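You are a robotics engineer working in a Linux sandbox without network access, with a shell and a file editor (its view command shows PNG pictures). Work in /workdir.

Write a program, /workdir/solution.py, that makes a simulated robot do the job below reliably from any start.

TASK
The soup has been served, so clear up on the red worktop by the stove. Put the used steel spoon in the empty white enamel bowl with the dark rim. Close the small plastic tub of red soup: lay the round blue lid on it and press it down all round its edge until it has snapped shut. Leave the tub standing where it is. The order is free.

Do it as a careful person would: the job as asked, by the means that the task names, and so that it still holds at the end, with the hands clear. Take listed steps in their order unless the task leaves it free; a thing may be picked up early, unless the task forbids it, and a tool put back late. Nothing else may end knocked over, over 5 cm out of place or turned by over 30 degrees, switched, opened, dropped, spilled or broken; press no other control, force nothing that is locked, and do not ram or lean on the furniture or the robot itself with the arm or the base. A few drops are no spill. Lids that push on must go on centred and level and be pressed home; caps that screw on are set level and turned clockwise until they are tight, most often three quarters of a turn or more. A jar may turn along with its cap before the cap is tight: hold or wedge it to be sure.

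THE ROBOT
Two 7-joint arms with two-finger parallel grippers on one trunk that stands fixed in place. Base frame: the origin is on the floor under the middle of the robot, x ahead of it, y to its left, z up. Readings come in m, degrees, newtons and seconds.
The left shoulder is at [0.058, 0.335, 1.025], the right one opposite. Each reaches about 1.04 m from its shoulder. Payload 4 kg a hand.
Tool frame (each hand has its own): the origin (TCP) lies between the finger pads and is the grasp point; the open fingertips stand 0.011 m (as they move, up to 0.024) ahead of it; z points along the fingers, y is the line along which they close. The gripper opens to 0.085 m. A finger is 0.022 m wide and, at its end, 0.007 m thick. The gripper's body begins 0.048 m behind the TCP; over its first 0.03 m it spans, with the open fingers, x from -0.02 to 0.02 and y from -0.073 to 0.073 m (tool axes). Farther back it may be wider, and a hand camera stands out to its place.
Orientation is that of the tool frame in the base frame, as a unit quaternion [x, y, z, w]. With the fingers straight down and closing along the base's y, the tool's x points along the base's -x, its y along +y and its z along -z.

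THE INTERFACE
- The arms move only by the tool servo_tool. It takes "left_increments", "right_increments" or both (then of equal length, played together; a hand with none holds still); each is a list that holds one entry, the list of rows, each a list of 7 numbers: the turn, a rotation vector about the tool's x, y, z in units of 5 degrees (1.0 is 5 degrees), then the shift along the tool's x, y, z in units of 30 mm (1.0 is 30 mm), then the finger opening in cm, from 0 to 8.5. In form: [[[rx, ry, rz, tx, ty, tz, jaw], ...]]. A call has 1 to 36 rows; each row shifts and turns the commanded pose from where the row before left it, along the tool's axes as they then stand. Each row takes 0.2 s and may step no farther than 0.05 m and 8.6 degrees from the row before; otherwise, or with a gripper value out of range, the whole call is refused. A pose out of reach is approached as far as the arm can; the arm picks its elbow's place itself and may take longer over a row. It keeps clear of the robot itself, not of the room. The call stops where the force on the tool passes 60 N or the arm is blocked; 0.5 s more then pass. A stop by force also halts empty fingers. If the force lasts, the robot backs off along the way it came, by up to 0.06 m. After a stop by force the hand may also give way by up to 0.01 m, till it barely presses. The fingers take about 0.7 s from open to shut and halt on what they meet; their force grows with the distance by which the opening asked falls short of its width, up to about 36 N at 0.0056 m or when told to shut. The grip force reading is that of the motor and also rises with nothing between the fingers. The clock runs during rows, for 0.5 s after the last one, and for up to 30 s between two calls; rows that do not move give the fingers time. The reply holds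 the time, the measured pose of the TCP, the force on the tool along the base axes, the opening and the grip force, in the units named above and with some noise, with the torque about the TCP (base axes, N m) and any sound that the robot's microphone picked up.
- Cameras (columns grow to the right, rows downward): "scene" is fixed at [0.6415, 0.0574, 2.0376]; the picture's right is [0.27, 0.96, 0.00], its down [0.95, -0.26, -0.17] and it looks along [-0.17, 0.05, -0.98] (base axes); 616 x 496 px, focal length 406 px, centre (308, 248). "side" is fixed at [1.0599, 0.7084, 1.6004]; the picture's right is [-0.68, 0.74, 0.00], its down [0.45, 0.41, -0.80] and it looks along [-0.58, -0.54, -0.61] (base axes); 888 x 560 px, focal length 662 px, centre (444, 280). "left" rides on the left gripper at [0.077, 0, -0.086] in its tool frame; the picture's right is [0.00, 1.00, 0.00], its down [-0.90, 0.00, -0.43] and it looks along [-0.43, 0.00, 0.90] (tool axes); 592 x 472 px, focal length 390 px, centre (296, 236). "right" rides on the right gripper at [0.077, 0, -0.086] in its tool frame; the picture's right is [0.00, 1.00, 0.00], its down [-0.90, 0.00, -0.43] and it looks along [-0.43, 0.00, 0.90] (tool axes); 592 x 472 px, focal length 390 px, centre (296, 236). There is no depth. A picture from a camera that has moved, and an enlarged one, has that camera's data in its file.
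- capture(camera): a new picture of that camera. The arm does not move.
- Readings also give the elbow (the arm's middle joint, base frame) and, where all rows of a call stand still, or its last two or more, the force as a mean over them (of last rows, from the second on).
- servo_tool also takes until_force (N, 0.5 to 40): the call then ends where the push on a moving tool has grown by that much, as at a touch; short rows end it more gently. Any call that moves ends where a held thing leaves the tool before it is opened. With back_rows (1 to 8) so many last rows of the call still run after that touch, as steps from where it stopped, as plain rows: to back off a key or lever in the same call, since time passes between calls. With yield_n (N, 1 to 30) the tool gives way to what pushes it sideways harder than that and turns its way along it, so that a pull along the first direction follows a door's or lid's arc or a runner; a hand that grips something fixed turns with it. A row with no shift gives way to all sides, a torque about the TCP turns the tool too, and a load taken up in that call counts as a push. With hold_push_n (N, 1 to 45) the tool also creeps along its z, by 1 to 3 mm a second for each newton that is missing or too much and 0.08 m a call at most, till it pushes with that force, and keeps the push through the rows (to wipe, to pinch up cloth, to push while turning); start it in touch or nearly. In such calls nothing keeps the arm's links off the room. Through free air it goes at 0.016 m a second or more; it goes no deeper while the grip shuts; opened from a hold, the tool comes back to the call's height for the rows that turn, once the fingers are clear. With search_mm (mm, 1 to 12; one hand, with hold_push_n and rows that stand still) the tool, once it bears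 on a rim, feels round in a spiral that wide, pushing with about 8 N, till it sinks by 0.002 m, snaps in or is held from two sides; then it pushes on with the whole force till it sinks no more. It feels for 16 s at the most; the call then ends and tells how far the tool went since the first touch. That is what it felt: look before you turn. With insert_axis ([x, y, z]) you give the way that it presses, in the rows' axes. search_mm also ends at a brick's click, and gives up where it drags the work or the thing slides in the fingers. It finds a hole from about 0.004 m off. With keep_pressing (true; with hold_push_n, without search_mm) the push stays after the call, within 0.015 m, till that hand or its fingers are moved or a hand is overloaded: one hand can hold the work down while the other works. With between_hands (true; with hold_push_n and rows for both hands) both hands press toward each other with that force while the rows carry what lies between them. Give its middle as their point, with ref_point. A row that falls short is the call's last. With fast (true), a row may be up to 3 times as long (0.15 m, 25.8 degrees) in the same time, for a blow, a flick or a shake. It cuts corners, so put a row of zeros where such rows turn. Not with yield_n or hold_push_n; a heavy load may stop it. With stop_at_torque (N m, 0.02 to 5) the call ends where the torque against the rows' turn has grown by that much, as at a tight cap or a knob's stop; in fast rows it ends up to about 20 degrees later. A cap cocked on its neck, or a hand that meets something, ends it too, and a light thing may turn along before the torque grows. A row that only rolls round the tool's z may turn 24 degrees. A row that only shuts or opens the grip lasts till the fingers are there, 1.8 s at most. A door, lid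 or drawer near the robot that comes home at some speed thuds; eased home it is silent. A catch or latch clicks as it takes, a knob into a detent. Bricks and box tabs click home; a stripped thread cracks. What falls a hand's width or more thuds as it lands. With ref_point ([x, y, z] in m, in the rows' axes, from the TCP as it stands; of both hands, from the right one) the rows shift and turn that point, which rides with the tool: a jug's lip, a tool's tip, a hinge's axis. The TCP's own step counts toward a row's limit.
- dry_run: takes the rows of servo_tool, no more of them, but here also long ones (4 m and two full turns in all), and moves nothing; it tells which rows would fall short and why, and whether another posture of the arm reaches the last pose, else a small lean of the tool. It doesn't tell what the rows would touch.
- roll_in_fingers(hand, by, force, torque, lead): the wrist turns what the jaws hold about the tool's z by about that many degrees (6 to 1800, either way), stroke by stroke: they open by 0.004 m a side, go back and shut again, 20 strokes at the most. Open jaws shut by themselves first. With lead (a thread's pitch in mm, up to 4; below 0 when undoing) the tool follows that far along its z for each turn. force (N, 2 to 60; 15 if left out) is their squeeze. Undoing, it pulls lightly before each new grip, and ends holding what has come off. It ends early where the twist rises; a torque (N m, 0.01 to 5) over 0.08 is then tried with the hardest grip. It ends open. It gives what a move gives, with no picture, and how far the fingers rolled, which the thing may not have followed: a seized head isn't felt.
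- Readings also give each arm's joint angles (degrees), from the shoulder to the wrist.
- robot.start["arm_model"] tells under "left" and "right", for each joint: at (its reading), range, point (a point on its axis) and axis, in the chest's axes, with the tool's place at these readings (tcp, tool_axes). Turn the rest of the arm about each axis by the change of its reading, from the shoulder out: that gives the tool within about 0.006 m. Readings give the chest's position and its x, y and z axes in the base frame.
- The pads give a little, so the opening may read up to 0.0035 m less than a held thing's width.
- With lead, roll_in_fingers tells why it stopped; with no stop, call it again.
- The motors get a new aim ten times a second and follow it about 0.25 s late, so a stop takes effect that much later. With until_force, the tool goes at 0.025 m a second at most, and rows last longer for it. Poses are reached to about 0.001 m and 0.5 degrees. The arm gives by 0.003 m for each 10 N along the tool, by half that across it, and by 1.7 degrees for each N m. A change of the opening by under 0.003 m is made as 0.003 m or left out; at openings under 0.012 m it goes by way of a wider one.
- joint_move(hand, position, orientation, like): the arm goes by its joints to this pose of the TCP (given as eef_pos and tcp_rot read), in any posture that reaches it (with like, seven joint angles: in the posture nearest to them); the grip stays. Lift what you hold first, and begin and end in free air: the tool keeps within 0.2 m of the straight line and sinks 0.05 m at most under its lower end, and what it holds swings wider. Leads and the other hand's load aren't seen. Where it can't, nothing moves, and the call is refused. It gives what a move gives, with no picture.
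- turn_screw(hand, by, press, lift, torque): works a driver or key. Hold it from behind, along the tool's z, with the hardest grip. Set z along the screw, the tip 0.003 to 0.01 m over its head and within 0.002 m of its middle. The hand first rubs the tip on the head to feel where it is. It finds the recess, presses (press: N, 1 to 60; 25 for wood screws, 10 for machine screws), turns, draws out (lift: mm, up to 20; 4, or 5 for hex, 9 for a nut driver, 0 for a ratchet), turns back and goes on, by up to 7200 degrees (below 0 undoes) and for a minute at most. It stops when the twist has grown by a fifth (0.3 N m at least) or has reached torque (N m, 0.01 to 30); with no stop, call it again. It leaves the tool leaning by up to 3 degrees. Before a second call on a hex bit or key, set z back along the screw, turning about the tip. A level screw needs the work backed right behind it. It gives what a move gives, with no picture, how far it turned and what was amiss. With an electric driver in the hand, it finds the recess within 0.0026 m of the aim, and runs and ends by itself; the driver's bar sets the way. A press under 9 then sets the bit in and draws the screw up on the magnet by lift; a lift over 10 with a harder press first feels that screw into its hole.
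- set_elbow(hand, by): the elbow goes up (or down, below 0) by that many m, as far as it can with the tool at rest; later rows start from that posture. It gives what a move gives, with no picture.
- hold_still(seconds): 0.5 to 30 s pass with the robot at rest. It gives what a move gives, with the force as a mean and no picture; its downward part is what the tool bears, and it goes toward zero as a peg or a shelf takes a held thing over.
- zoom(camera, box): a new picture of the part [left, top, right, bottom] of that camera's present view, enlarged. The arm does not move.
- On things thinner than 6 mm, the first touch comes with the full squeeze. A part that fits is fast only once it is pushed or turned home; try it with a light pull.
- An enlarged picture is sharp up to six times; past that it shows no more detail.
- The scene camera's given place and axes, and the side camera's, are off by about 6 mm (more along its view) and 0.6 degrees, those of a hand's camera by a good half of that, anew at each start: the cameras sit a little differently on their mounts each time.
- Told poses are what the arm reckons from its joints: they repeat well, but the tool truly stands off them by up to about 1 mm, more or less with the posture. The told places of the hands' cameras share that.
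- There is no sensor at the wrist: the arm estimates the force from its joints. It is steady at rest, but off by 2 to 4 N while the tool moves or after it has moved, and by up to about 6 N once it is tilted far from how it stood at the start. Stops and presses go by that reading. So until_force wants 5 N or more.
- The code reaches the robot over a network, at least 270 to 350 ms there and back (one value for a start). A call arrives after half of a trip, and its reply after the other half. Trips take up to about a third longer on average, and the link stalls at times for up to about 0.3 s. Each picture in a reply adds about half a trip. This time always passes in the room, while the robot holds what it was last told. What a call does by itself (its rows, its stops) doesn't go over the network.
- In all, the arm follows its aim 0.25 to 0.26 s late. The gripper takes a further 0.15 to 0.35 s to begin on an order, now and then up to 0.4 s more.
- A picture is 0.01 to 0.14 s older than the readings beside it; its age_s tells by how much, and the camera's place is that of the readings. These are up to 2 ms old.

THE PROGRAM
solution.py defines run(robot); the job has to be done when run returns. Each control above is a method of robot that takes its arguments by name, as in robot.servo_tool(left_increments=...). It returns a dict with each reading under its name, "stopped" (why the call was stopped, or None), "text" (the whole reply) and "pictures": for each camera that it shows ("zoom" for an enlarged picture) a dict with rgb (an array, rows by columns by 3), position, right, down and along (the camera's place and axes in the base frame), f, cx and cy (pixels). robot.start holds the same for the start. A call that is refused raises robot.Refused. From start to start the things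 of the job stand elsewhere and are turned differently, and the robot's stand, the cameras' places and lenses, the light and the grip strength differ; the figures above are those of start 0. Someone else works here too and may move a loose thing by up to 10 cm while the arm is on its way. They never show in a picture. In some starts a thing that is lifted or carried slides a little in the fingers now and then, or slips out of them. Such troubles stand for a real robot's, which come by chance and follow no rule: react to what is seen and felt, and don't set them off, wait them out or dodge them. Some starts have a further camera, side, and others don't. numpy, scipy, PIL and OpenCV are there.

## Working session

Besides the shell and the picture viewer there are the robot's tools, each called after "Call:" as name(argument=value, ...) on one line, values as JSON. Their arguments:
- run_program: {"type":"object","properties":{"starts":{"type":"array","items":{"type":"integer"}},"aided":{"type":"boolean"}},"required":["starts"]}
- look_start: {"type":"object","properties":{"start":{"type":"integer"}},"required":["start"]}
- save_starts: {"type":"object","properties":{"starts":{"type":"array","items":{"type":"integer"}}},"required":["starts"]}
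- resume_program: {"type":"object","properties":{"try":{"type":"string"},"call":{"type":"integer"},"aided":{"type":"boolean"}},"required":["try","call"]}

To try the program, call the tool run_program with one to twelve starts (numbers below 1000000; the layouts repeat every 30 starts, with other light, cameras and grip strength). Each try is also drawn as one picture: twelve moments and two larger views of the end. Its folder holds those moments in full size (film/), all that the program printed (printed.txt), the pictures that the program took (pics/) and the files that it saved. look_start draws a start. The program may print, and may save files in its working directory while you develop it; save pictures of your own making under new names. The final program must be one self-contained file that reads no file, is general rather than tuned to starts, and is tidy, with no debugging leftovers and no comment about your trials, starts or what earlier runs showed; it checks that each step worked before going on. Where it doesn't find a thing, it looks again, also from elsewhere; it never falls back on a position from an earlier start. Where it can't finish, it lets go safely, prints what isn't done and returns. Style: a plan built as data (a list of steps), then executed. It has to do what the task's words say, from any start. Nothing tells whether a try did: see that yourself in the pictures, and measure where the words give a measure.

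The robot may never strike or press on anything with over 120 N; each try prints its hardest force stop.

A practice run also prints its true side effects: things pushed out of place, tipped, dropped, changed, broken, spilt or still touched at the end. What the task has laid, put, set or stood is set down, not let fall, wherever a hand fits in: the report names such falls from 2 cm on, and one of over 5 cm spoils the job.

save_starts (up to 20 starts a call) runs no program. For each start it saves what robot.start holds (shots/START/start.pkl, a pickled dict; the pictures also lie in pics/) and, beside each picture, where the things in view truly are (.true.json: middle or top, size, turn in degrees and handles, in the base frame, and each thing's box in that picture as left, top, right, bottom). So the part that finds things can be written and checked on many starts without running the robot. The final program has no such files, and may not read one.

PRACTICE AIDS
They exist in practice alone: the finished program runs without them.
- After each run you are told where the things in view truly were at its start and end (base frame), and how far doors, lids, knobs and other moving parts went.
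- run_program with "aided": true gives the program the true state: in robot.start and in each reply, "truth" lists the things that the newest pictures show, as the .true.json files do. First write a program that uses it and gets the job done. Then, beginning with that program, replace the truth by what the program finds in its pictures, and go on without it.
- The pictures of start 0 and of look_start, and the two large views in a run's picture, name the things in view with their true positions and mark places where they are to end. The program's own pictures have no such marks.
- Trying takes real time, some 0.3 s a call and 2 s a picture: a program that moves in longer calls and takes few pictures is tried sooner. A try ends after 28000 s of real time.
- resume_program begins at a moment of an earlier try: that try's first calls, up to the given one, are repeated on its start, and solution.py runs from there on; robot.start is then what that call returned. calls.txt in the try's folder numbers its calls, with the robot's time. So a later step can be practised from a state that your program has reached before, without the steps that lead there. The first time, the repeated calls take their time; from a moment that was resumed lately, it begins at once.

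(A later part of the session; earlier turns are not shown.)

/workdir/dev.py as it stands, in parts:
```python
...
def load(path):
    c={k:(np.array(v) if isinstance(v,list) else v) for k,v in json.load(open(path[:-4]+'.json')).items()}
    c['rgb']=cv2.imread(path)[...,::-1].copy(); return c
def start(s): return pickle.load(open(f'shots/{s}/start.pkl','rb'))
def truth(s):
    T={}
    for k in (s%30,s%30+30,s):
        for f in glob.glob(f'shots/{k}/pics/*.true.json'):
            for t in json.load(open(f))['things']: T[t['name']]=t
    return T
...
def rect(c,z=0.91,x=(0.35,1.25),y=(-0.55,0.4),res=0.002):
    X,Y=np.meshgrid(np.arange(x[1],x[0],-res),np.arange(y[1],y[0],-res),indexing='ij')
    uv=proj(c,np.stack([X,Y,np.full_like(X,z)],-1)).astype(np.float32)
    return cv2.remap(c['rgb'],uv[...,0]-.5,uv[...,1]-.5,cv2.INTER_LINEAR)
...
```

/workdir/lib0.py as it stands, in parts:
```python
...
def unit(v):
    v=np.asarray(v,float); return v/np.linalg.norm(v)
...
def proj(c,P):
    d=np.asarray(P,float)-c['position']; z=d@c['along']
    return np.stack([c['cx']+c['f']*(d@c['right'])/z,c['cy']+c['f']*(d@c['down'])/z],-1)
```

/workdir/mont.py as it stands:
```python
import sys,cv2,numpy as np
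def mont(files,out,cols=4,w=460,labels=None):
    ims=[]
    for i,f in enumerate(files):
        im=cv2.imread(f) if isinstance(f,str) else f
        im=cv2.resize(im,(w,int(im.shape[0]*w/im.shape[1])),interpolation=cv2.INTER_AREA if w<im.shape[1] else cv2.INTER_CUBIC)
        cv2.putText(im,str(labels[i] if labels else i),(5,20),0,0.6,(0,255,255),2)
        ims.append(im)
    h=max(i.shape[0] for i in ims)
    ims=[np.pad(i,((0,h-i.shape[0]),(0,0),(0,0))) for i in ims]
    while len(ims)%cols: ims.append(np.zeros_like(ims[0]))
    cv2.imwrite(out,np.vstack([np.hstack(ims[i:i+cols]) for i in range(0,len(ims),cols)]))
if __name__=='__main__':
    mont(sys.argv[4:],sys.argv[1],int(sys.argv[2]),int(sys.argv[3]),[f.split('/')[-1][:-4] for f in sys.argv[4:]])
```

View /workdir/tmp/m.png

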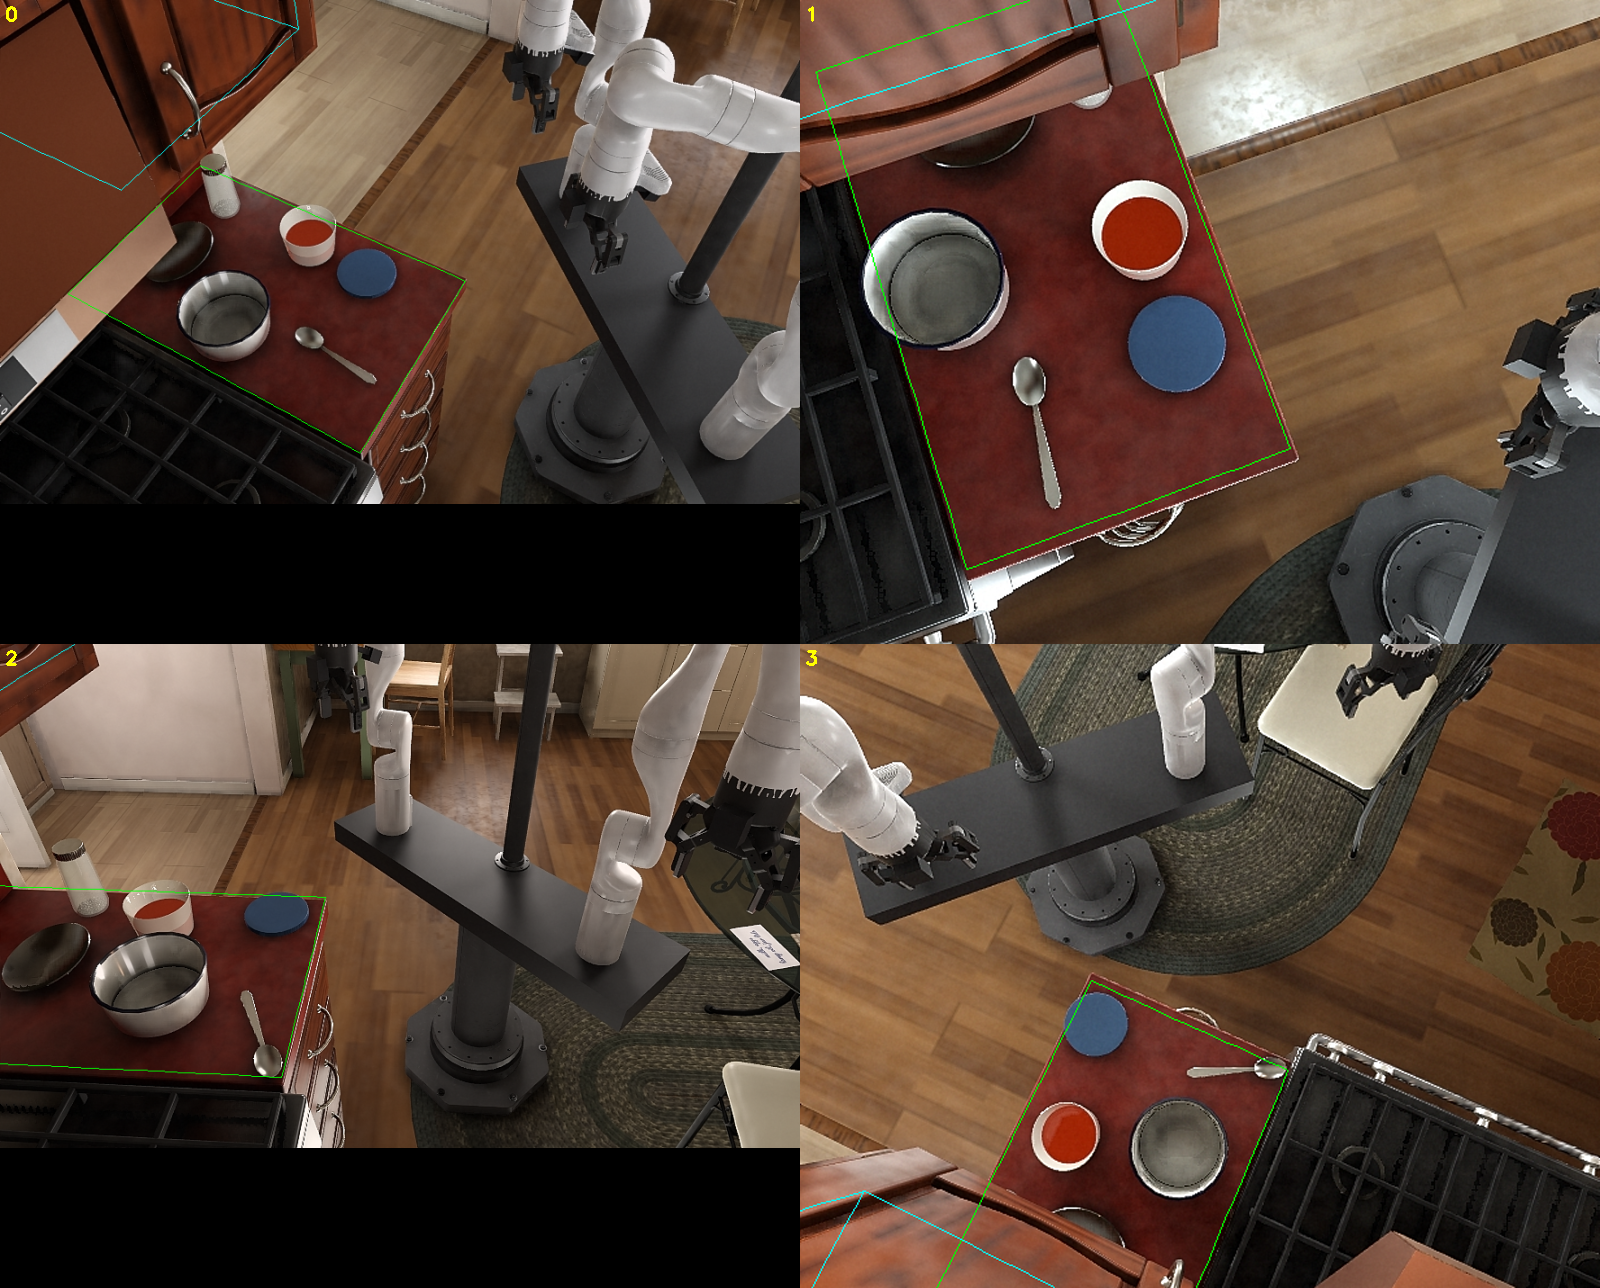

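```bash
cd /workdir; python3 -c "
from dev import *
U=unit([1,-1,0]); V=unit([1,1,0]); Z=np.array([0,0,1.])
c12=np.array([0.471,-0.057,0]); c0=np.array([0.506,-0.021,0])
def ray(s,cam,C,uv):
    c=start(s)['pictures'][cam]; uv=np.array(uv)*c['rgb'].shape[1]/800
    d=unit(c['along']+((uv[0]-c['cx'])*c['right']+(uv[1]-c['cy'])*c['down'])/c['f']); M=np.array([U,V,Z])
    return M@(c['position']-C),M@d
def tri(rs):
    A=sum(np.eye(3)-np.outer(d,d) for o,d in rs); b=sum((np.eye(3)-np.outer(d,d))@o for o,d in rs); p=np.linalg.solve(A,b)
    return np.round(p,3),[round(np.linalg.norm(np.cross(p-o,d)),3) for o,d in rs]
print('cupboard corner',tri([ray(12,'side',c12,(317,45)),ray(12,'scene',c12,(418,45)),ray(30,'side',c0,(98,25)),ray(30,'scene',c0,(118,504))]))
print('hood corner',tri([ray(12,'side',c12,(176,241)),ray(30,'scene',c0,(595,588))]))
for s,cam,C in ((12,'side',c12),(12,'scene',c12),(30,'side',c0),(30,'scene',c0)): print(ray(s,cam,C,(0,0))[0])
"
```

```text
cupboard corner (array([0.294, 0.004, 1.341]), [np.float64(0.011), np.float64(0.013), np.float64(0.011), np.float64(0.019)])
hood corner (array([0.14 , 0.475, 1.46 ]), [np.float64(0.004), np.float64(0.004)])
[-0.27527667  0.75922055  2.013     ]
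[-1.27279221e-03  1.13561349e-01  1.92530000e+00]
[-0.19190878  0.87681241  1.6248    ]
[0.09623723 0.26919555 2.0125    ]
```

```bash
cd /workdir; python3 -c "
from dev import *
ims=[];L=[]
for s,h in ((0,'right'),(1,'left'),(2,'right'),(3,'right'),(5,'right'),(17,'right'),(23,'left'),(29,'right')):
    d=start(s); c=d['pictures'][h]; p=np.array(d[h+'_eef_pos']); R=Rot.from_quat(d[h+'_tcp_rot']).as_matrix(); g=d[h+'_finger_gap']/2
    k=3; out=[]
    im=cv2.resize(c['rgb'][...,::-1],None,fx=k,fy=k,interpolation=cv2.INTER_CUBIC)
    for sg in (-1,1):
        P=np.array([[.011,sg*(g+.0015),.007],[.011,sg*(g+.0067),.007],[.011,sg*(g+.0067),-.0265],[.011,sg*(g+.0015),-.0265]])
        cv2.polylines(im,[np.round(proj(c,p+P@R.T)*k).astype(np.int32)],True,(0,255,0),1)
    ims.append(np.hstack([im[270*k:420*k,40*k:190*k],im[270*k:420*k,402*k:552*k]])); L.append(f'{s}{h}')
mont(ims,'tmp/m.png',2,900,L)
"
```

```text
(no output)
```

View /workdir/tmp/m.png

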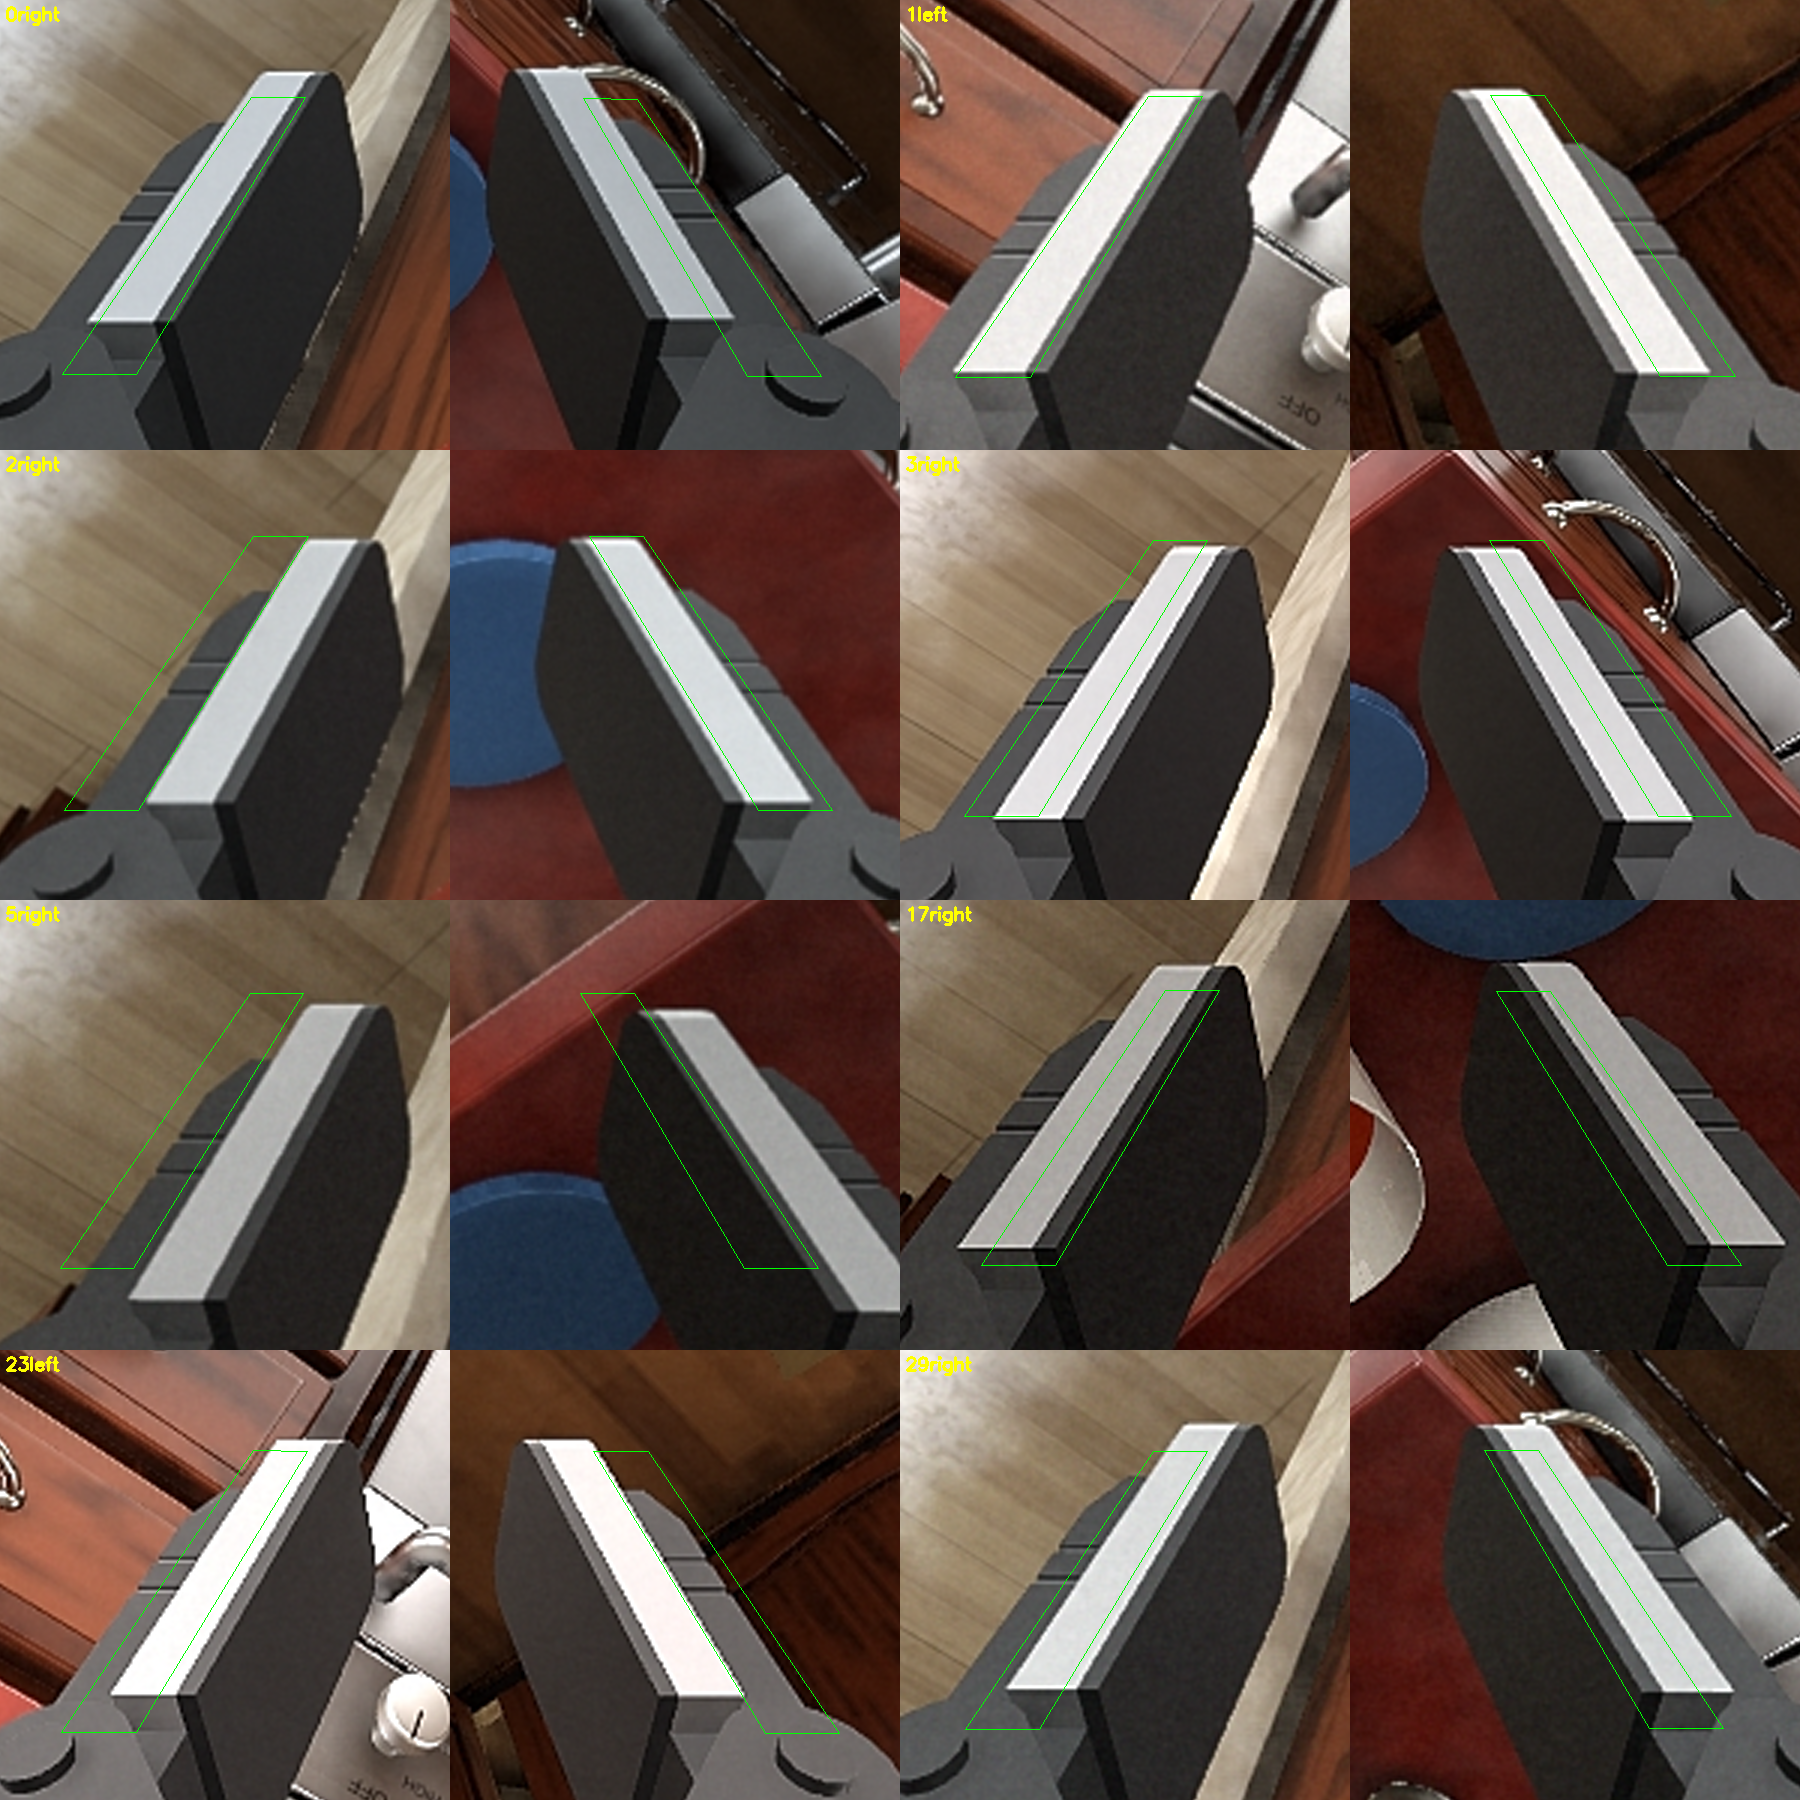

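```bash
cd /workdir; ls; cat lib0.py; cat kin.py; cat ex.py
```

```text
dev.py
ex.py
kin.py
lib0.py
mont.py
pics
runs
shots
solution.py
start0
tab.py
tmp
import numpy as np, cv2, pickle
from scipy.spatial.transform import Rotation as Rot
def unit(v):
    v=np.asarray(v,float); return v/np.linalg.norm(v)
def frame(z,y):
    z=unit(z); y=unit(np.asarray(y,float)-np.dot(y,z)*z); return np.column_stack([np.cross(y,z),y,z])
def tilt_frame(az,pitch,roll=0):
    # fingers point toward azimuth az, pitch degrees from straight down; roll about own z
    R0=np.array([[-1,0,0],[0,1,0],[0,0,-1.]])
    return Rot.from_euler('z',az,degrees=True).as_matrix()@Rot.from_euler('y',-pitch,degrees=True).as_matrix()@R0@Rot.from_euler('z',roll,degrees=True).as_matrix()
class B:
    def __init__(s,robot):
        s.r=robot; s.last=robot.start; s.jaw={'left':8.5,'right':8.5}; s.n=0; s.cmd={h:s.pose(h) for h in s.jaw}
    def pose(s,h): return np.array(s.last[h+'_eef_pos']),Rot.from_quat(s.last[h+'_tcp_rot']).as_matrix()
    def rows(s,h,ways,step=0.04,turn=8,n=None):
        p,R=s.cmd[h]; out=[]
        for w in ways:
            q,S=np.array(w[0],float),w[1]; jaw=w[2] if len(w)>2 else s.jaw[h]
            rv=Rot.from_matrix(R.T@S).as_rotvec()
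            k=n or max(1,int(np.ceil(max(np.linalg.norm(q-p)/step,np.degrees(np.linalg.norm(rv))/turn))))
            d=(q-p)/k; dR=Rot.from_rotvec(rv/k).as_matrix()
            for i in range(k):
                out.append([*(np.degrees(rv/k)/5),*(R.T@d/0.03),jaw]); R=R@dR
            p=q; s.jaw[h]=jaw
        s.cmd[h]=(p,R)
        return [[float(x) for x in r] for r in out]
    def go(s,h,ways,step=0.04,turn=8,**kw):
        rows=s.rows(h,ways,step,turn)
        for i in range(0,len(rows),36):
            s.last=s.r.servo_tool(**{h+'_increments':[rows[i:i+36]]},**kw)
            if s.last['stopped']: print('STOP',s.last['stopped']); s.cmd[h]=s.pose(h); break
        p,R=s.pose(h)
        print('go',h,np.round(ways[-1][0],4),'err',np.round((p-ways[-1][0])*1000,1),round(np.degrees(Rot.from_matrix(R.T@ways[-1][1]).magnitude()),2),s.last[h+'_force'],s.extra())
        return s.last
    def truth(s):
        t=s.r.start['truth']
        return {x['name']:x for x in (t['things'] if isinstance(t,dict) else t)}
def proj(c,P):
    d=np.asarray(P,float)-c['position']; z=d@c['along']
    return np.stack([c['cx']+c['f']*(d@c['right'])/z,c['cy']+c['f']*(d@c['down'])/z],-1)
import numpy as np
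from scipy.spatial.transform import Rotation as Rot
class Kin:
    def __init__(s,start,h):
        m=start['arm_model'][h]; s.at=np.array(m['at']); s.rng=np.array(m['range']); s.c=np.array(start['chest position'])
        s.pt=np.array(m['point'])+s.c; s.ax=np.array(m['axis']); s.ax/=np.linalg.norm(s.ax,axis=1)[:,None]
        s.tcp=np.array(m['tcp'])+s.c; s.R=Rot.from_matrix(np.array(m['tool_axes']).T).as_matrix()
    def fk(s,q):
        R=np.eye(3); t=np.zeros(3); P=[];A=[]
        for i in range(7):
            P.append(R@s.pt[i]+t); A.append(R@s.ax[i])
            k=s.ax[i]; a=np.radians(q[i]-s.at[i]); K=np.array([[0,-k[2],k[1]],[k[2],0,-k[0]],[-k[1],k[0],0]])
            Ri=np.eye(3)+np.sin(a)*K+(1-np.cos(a))*K@K
            t=R@(s.pt[i]-Ri@s.pt[i])+t; R=R@Ri
        return R@s.tcp+t,R@s.R,np.array(P),np.array(A)
    def ik(s,p,R,q0,it=60):
        q=np.array(q0,float)
        for _ in range(it):
            a,S,P,A=s.fk(q); e=np.r_[p-a,0.3*Rot.from_matrix(R@S.T).as_rotvec()]
            if np.linalg.norm(e)<2e-4: break
            J=np.vstack([np.cross(A,a-P).T,0.3*A.T]); free=np.ones(7)
            for _ in range(3):
                Jf=J*free; d=np.degrees(Jf.T@np.linalg.solve(Jf@Jf.T+1e-4*np.eye(6),e))
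                d*=min(1,15/max(1e-9,abs(d).max()))
                bad=((q+d<s.rng[:,0])|(q+d>s.rng[:,1]))&(free>0)
                if not bad.any(): break
                free[bad]=0
            q=np.clip(q+d,*s.rng.T)
        return q,np.linalg.norm(e)
U=unit([1,-1,0]); V=unit([1,1,0]); Z=np.array([0,0,1.])
def ext(g): return 0.0102+np.sqrt(0.0571**2-(g/2-0.005)**2)-0.043
class E(B):
    def T(s,tag=''):
        r=s.r.capture(camera='scene'); T={t['name']:t for t in r['truth']}
        print('TRUTH',tag,{k:(t['centre'],t['tilt'],t['foot_top_z']) for k,t in T.items() if 'tub' in k}); return T
    def zoomat(s,cam,P,r):
        c=s.r.start['pictures'][cam] if cam in('scene','side') and cam in s.r.start['pictures'] else s.r.capture(camera=cam)['pictures'][cam]
        u=proj(c,P); k=r*c['f']/((P-c['position'])@c['along']); H,W=c['rgb'].shape[:2]
        return s.r.zoom(camera=cam,box=[int(max(0,u[0]-k)),int(max(0,u[1]-k)),int(min(W,u[0]+k)),int(min(H,u[1]+k))])
    def jm(s,h,p,R,like=None):
        kw={} if like is None else {'like':[float(x) for x in like]}
        s.last=s.r.joint_move(hand=h,position=[float(x) for x in p],orientation=[float(x) for x in Rot.from_matrix(R).as_quat()],**kw)
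        s.cmd[h]=(np.array(p),R)
        print('jm',np.round(s.pose(h)[0]-p,4),s.last[h+'_joint angles'],s.last[h+'_elbow'],s.last['stopped'],s.last['time'])
    def jaws(s,h,cm):
        s.jaw[h]=cm; s.last=s.r.servo_tool(**{h+'_increments':[[[0,0,0,0,0,0,cm]]]}); print('jaws',s.last[h+'_finger_gap'],s.last[h+'_grip_force'],s.last[h+'_force'],s.extra())
    def extra(s): return [l for l in s.last['text'].split('\n') if not l.startswith(('left_','right_','chest','time','right joints','left joints'))]
```

```bash
cd /workdir; cat dev.py; cat mont.py; cat tab.py; ls shots/0 shots/0/pics; cat shots/0/pics/000_scene.true.json; cat shots/0/pics/000_right.json
```

```text
import numpy as np, cv2, pickle, json, glob
from lib0 import *
from mont import mont
def load(path):
    c={k:(np.array(v) if isinstance(v,list) else v) for k,v in json.load(open(path[:-4]+'.json')).items()}
    c['rgb']=cv2.imread(path)[...,::-1].copy(); return c
def start(s): return pickle.load(open(f'shots/{s}/start.pkl','rb'))
def truth(s):
    T={}
    for k in (s%30,s%30+30,s):
        for f in glob.glob(f'shots/{k}/pics/*.true.json'):
            for t in json.load(open(f))['things']: T[t['name']]=t
    return T
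def back(c,uv,z):
    uv=np.asarray(uv,float)
    d=c['along']+((uv[...,:1]-c['cx'])*c['right']+(uv[...,1:]-c['cy'])*c['down'])/c['f']
    return c['position']+d*((z-c['position'][2])/d[...,2:])
def rect(c,z=0.91,x=(0.35,1.25),y=(-0.55,0.4),res=0.002):
    X,Y=np.meshgrid(np.arange(x[1],x[0],-res),np.arange(y[1],y[0],-res),indexing='ij')
    uv=proj(c,np.stack([X,Y,np.full_like(X,z)],-1)).astype(np.float32)
    return cv2.remap(c['rgb'],uv[...,0]-.5,uv[...,1]-.5,cv2.INTER_LINEAR)
def grid(c,P,e1,e2,r1,r2,g,px=0.00025):
    a=np.arange(r1[0],r1[1],px); b=np.arange(r2[1],r2[0],-px); A,Bz=np.meshgrid(a,b)
    uv=proj(c,P+A[...,None]*e1+Bz[...,None]*e2).astype(np.float32)-.5
    im=cv2.remap(c['rgb'],uv[...,0],uv[...,1],cv2.INTER_LINEAR)[...,::-1].copy(); im=(255*(im/255.)**0.7).astype(np.uint8)
    for t in np.arange(-1,1,g):
        x=int(round((t-r1[0])/px)); y=int(round((r2[1]-t)/px)); col=(0,255,255) if abs(t)<1e-6 else (0,160,0)
        cv2.line(im,(x,0),(x,len(b)),col,1); cv2.line(im,(0,y),(len(a),y),col,1); cv2.putText(im,'%d'%round(t*1000),(0,y),0,0.4,(255,255,255)); cv2.putText(im,'%d'%round(t*1000),(x,len(b)-4),0,0.4,(255,255,255))
    return im
import sys,cv2,numpy as np
def mont(files,out,cols=4,w=460,labels=None):
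    ims=[]
    for i,f in enumerate(files):
        im=cv2.imread(f) if isinstance(f,str) else f
        im=cv2.resize(im,(w,int(im.shape[0]*w/im.shape[1])),interpolation=cv2.INTER_AREA if w<im.shape[1] else cv2.INTER_CUBIC)
        cv2.putText(im,str(labels[i] if labels else i),(5,20),0,0.6,(0,255,255),2)
        ims.append(im)
    h=max(i.shape[0] for i in ims)
    ims=[np.pad(i,((0,h-i.shape[0]),(0,0),(0,0))) for i in ims]
    while len(ims)%cols: ims.append(np.zeros_like(ims[0]))
    cv2.imwrite(out,np.vstack([np.hstack(ims[i:i+cols]) for i in range(0,len(ims),cols)]))
if __name__=='__main__':
    mont(sys.argv[4:],sys.argv[1],int(sys.argv[2]),int(sys.argv[3]),[f.split('/')[-1][:-4] for f in sys.argv[4:]])
import pickle,json,glob,os,numpy as np
for s in sorted(int(x) for x in os.listdir('shots')):
    d=pickle.load(open(f'shots/{s}/start.pkl','rb'))
    T={}
    for f in glob.glob(f'shots/{s}/pics/*.true.json'):
        for t in json.load(open(f))['things']: T[t['name']]=t
    print(s, list(d['pictures']), 'L',d['left_eef_pos'],'R',d['right_eef_pos'], d['chest position'], np.round(d['pictures']['scene']['position'],2), d['pictures']['scene']['f'], d['pictures']['scene']['rgb'].shape,d['pictures']['right']['f'],d['pictures']['right']['rgb'].shape)
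    for n,t in T.items(): print('    ',n,t['centre'],t['size'],t['yaw'],t['tilt'],t['foot_top_z'])
shots/0:
pics
start.pkl

shots/0/pics:
000_left.json
000_left.png
000_left.true.json
000_right.json
000_right.png
000_right.true.json
000_scene.json
000_scene.png
000_scene.true.json
000_side.json
000_side.png
000_side.true.json
{"time_s": 0.0, "things": [{"name": "spoon", "centre": [0.765, 0.171, 0.914], "size": [0.18, 0.038, 0.009], "yaw": 73.0, "tilt": 0, "foot_top_z": [0.91, 0.919], "box": [327, 345, 395, 360]}, {"name": "enamel bowl", "centre": [0.849, 0.031, 0.953], "size": [0.16, 0.156, 0.085], "yaw": -49.0, "tilt": 0, "foot_top_z": [0.91, 0.995], "box": [287, 369, 354, 439]}, {"name": "soup tub", "centre": [0.765, -0.14, 0.945], "size": [0.11, 0.11, 0.07], "yaw": -85.0, "tilt": 0, "foot_top_z": [0.91, 0.98], "box": [223, 365, 267, 411]}, {"name": "soup tub lid", "centre": [0.597, -0.039, 0.915], "size": [0.119, 0.116, 0.01], "yaw": -135.0, "tilt": 0, "foot_top_z": [0.91, 0.92], "box": [248, 290, 291, 333]}]}{"position": [0.277, -0.1264, 1.2728], "right": [-0.0012, 1.0, -0.001], "down": [0.9024, 0.0015, 0.431], "along": [0.431, -0.0004, -0.9024], "f": 389.6, "cx": 296.0, "cy": 236.0, "age_s": 0.085}
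```

View /workdir/start0/pics/000_side.png

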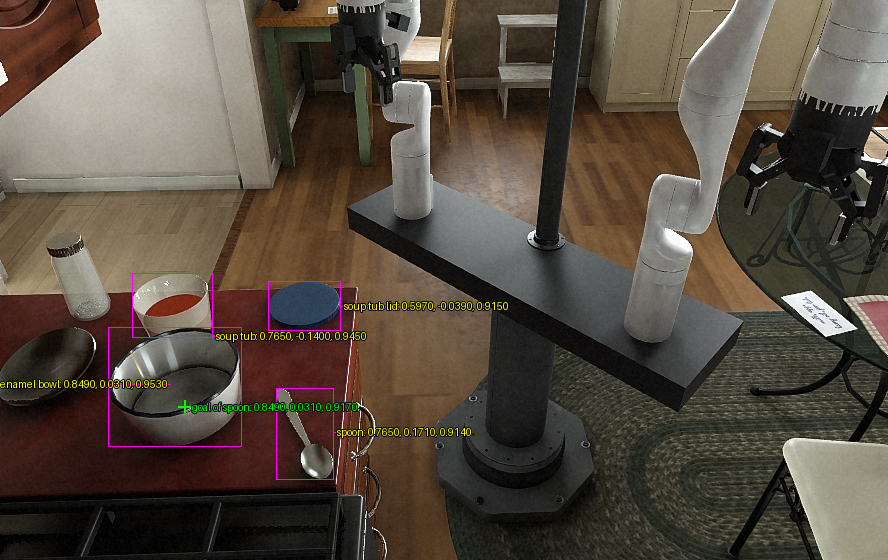

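```bash
cd /workdir; python3 - <<'E'
from dev import *
ims=[];lab=[]
for s in range(0,12):
    c=load(f'shots/{s}/pics/000_scene.png'); ims.append(rect(c,res=0.002)[...,::-1].copy()); lab.append(s)
mont(ims,'tmp/a.png',4,460,lab)
for s in range(30):
    T=truth(s); print(s,' | '.join(f"{n[:5]} {t['centre'][0]:.3f} {t['centre'][1]:.3f} {t['size'][0]:.3f} {t['size'][2]:.3f} {t['yaw']:.0f}" for n,t in sorted(T.items())))
E
```

```text
0 ename 0.849 0.031 0.160 0.085 -49 | soup  0.765 -0.140 0.110 0.070 -85 | soup  0.597 -0.039 0.119 0.010 -135 | spoon 0.765 0.171 0.180 0.009 73
1 ename 0.910 -0.040 0.160 0.085 -46 | soup  0.771 -0.200 0.110 0.070 133 | soup  0.609 -0.071 0.119 0.010 -135 | spoon 0.650 0.146 0.180 0.009 -128
2 ename 0.837 -0.116 0.160 0.085 -14 | soup  0.743 -0.327 0.110 0.070 -113 | soup  0.604 -0.137 0.119 0.010 -135 | spoon 0.712 0.077 0.180 0.009 -105
3 ename 0.841 -0.030 0.160 0.085 46 | soup  0.757 -0.193 0.110 0.070 17 | soup  0.636 -0.099 0.119 0.010 -135 | spoon 0.603 0.026 0.180 0.009 38
4 ename 0.809 0.016 0.160 0.085 -45 | soup  0.638 -0.147 0.110 0.070 50 | soup  0.549 -0.011 0.119 0.010 -135 | spoon 0.667 0.145 0.180 0.009 -80
5 ename 0.975 -0.034 0.160 0.085 -135 | soup  0.800 -0.243 0.110 0.070 25 | soup  0.703 -0.095 0.119 0.010 -135 | spoon 0.800 0.146 0.180 0.009 150
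6 ename 0.915 -0.040 0.160 0.085 42 | soup  0.791 -0.187 0.110 0.070 9 | soup  0.662 -0.054 0.119 0.010 -135 | spoon 0.754 0.158 0.180 0.009 -4
7 ename 0.900 -0.060 0.160 0.085 46 | soup  0.745 -0.235 0.110 0.070 -77 | soup  0.628 -0.090 0.119 0.010 -135 | spoon 0.685 0.094 0.180 0.009 57
8 ename 0.878 -0.008 0.160 0.085 -135 | soup  0.793 -0.171 0.110 0.070 26 | soup  0.605 -0.068 0.119 0.010 -135 | spoon 0.751 0.120 0.180 0.009 24
9 ename 0.877 -0.052 0.160 0.085 89 | soup  0.731 -0.181 0.110 0.070 39 | soup  0.631 -0.094 0.119 0.010 -135 | spoon 0.687 0.092 0.180 0.009 20
10 ename 0.933 -0.037 0.160 0.085 -115 | soup  0.811 -0.202 0.110 0.070 16 | soup  0.691 -0.083 0.119 0.010 -135 | spoon 0.767 0.076 0.180 0.009 22
11 ename 0.894 0.019 0.160 0.085 -146 | soup  0.731 -0.157 0.110 0.070 131 | soup  0.617 -0.008 0.119 0.010 -135 | spoon 0.728 0.135 0.180 0.009 -141
12 ename 0.925 -0.055 0.160 0.085 -135 | soup  0.744 -0.212 0.110 0.070 -141 | soup  0.653 -0.115 0.119 0.010 -135 | spoon 0.753 0.048 0.180 0.009 -51
13 ename 0.878 -0.020 0.160 0.085 -34 | shake 0.804 -0.327 0.050 0.016 -135 | soup  0.697 -0.211 0.110 0.070 -79 | soup  0.560 -0.076 0.119 0.010 -135 | spoon 0.758 0.115 0.180 0.009 47
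14 ename 0.846 -0.051 0.160 0.085 135 | soup  0.685 -0.165 0.110 0.070 -15 | soup  0.559 -0.078 0.119 0.010 -135 | spoon 0.740 0.100 0.180 0.009 -121
15 ename 0.943 -0.087 0.160 0.085 59 | soup  0.805 -0.240 0.110 0.070 -85 | soup  0.660 -0.123 0.119 0.010 -135 | spoon 0.797 0.083 0.180 0.009 -30
16 ename 0.838 -0.039 0.160 0.085 -135 | soup  0.764 -0.180 0.110 0.070 -40 | soup  0.566 -0.099 0.119 0.010 -135 | spoon 0.737 0.086 0.180 0.009 18
17 ename 0.757 -0.028 0.160 0.085 -135 | shake 0.728 -0.339 0.050 0.016 -135 | soup  0.601 -0.182 0.110 0.070 162 | soup  0.484 -0.088 0.119 0.010 -135 | spoon 0.603 0.130 0.180 0.009 169 | sugar 0.728 -0.339 0.058 0.135 -135
18 ename 0.799 0.009 0.160 0.085 26 | soup  0.653 -0.159 0.110 0.070 -151 | soup  0.524 -0.042 0.119 0.010 -135 | spoon 0.648 0.072 0.180 0.009 -147
19 ename 0.950 -0.013 0.160 0.085 -41 | soup  0.830 -0.242 0.110 0.070 118 | spoon 0.776 0.135 0.180 0.009 170
20 ename 0.846 0.046 0.160 0.085 -134 | soup  0.682 -0.133 0.110 0.070 -103 | soup  0.527 -0.039 0.119 0.010 -135 | spoon 0.658 0.108 0.180 0.009 -172
21 ename 0.896 -0.026 0.160 0.085 -135 | soup  0.769 -0.141 0.110 0.070 -127 | soup  0.624 -0.086 0.119 0.010 -135 | spoon 0.725 0.058 0.180 0.009 8
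22 ename 0.923 -0.054 0.160 0.085 -135 | soup  0.759 -0.269 0.110 0.070 159 | spoon 0.754 0.075 0.180 0.009 -166
23 ename 0.967 -0.070 0.160 0.085 41 | soup  0.779 -0.254 0.110 0.070 -66 | soup  0.658 -0.121 0.119 0.010 -135 | spoon 0.759 0.138 0.180 0.009 -95
24 ename 0.933 -0.047 0.160 0.085 138 | soup  0.740 -0.228 0.110 0.070 -101 | soup  0.624 -0.086 0.119 0.010 -135 | spoon 0.724 0.129 0.180 0.009 43
25 ename 0.942 -0.072 0.160 0.085 -135 | soup  0.813 -0.235 0.110 0.070 -77 | soup  0.670 -0.132 0.119 0.010 -135 | spoon 0.846 0.038 0.180 0.009 22
26 ename 0.882 -0.013 0.160 0.085 -135 | soup  0.805 -0.176 0.110 0.070 57 | soup  0.610 -0.073 0.119 0.010 -135 | spoon 0.725 0.110 0.180 0.009 -103
27 ename 0.794 -0.029 0.160 0.085 114 | soup  0.689 -0.255 0.110 0.070 -145 | soup  0.604 -0.137 0.119 0.010 -135 | spoon 0.648 0.076 0.180 0.009 35
28 ename 0.837 -0.012 0.160 0.085 -135 | soup  0.684 -0.175 0.110 0.070 -44 | soup  0.564 -0.072 0.119 0.010 -135 | spoon 0.678 0.120 0.180 0.009 -138
29 ename 0.972 -0.031 0.160 0.085 -135 | soup  0.844 -0.129 0.110 0.070 -45 | spoon 0.792 0.054 0.180 0.009 -137
```

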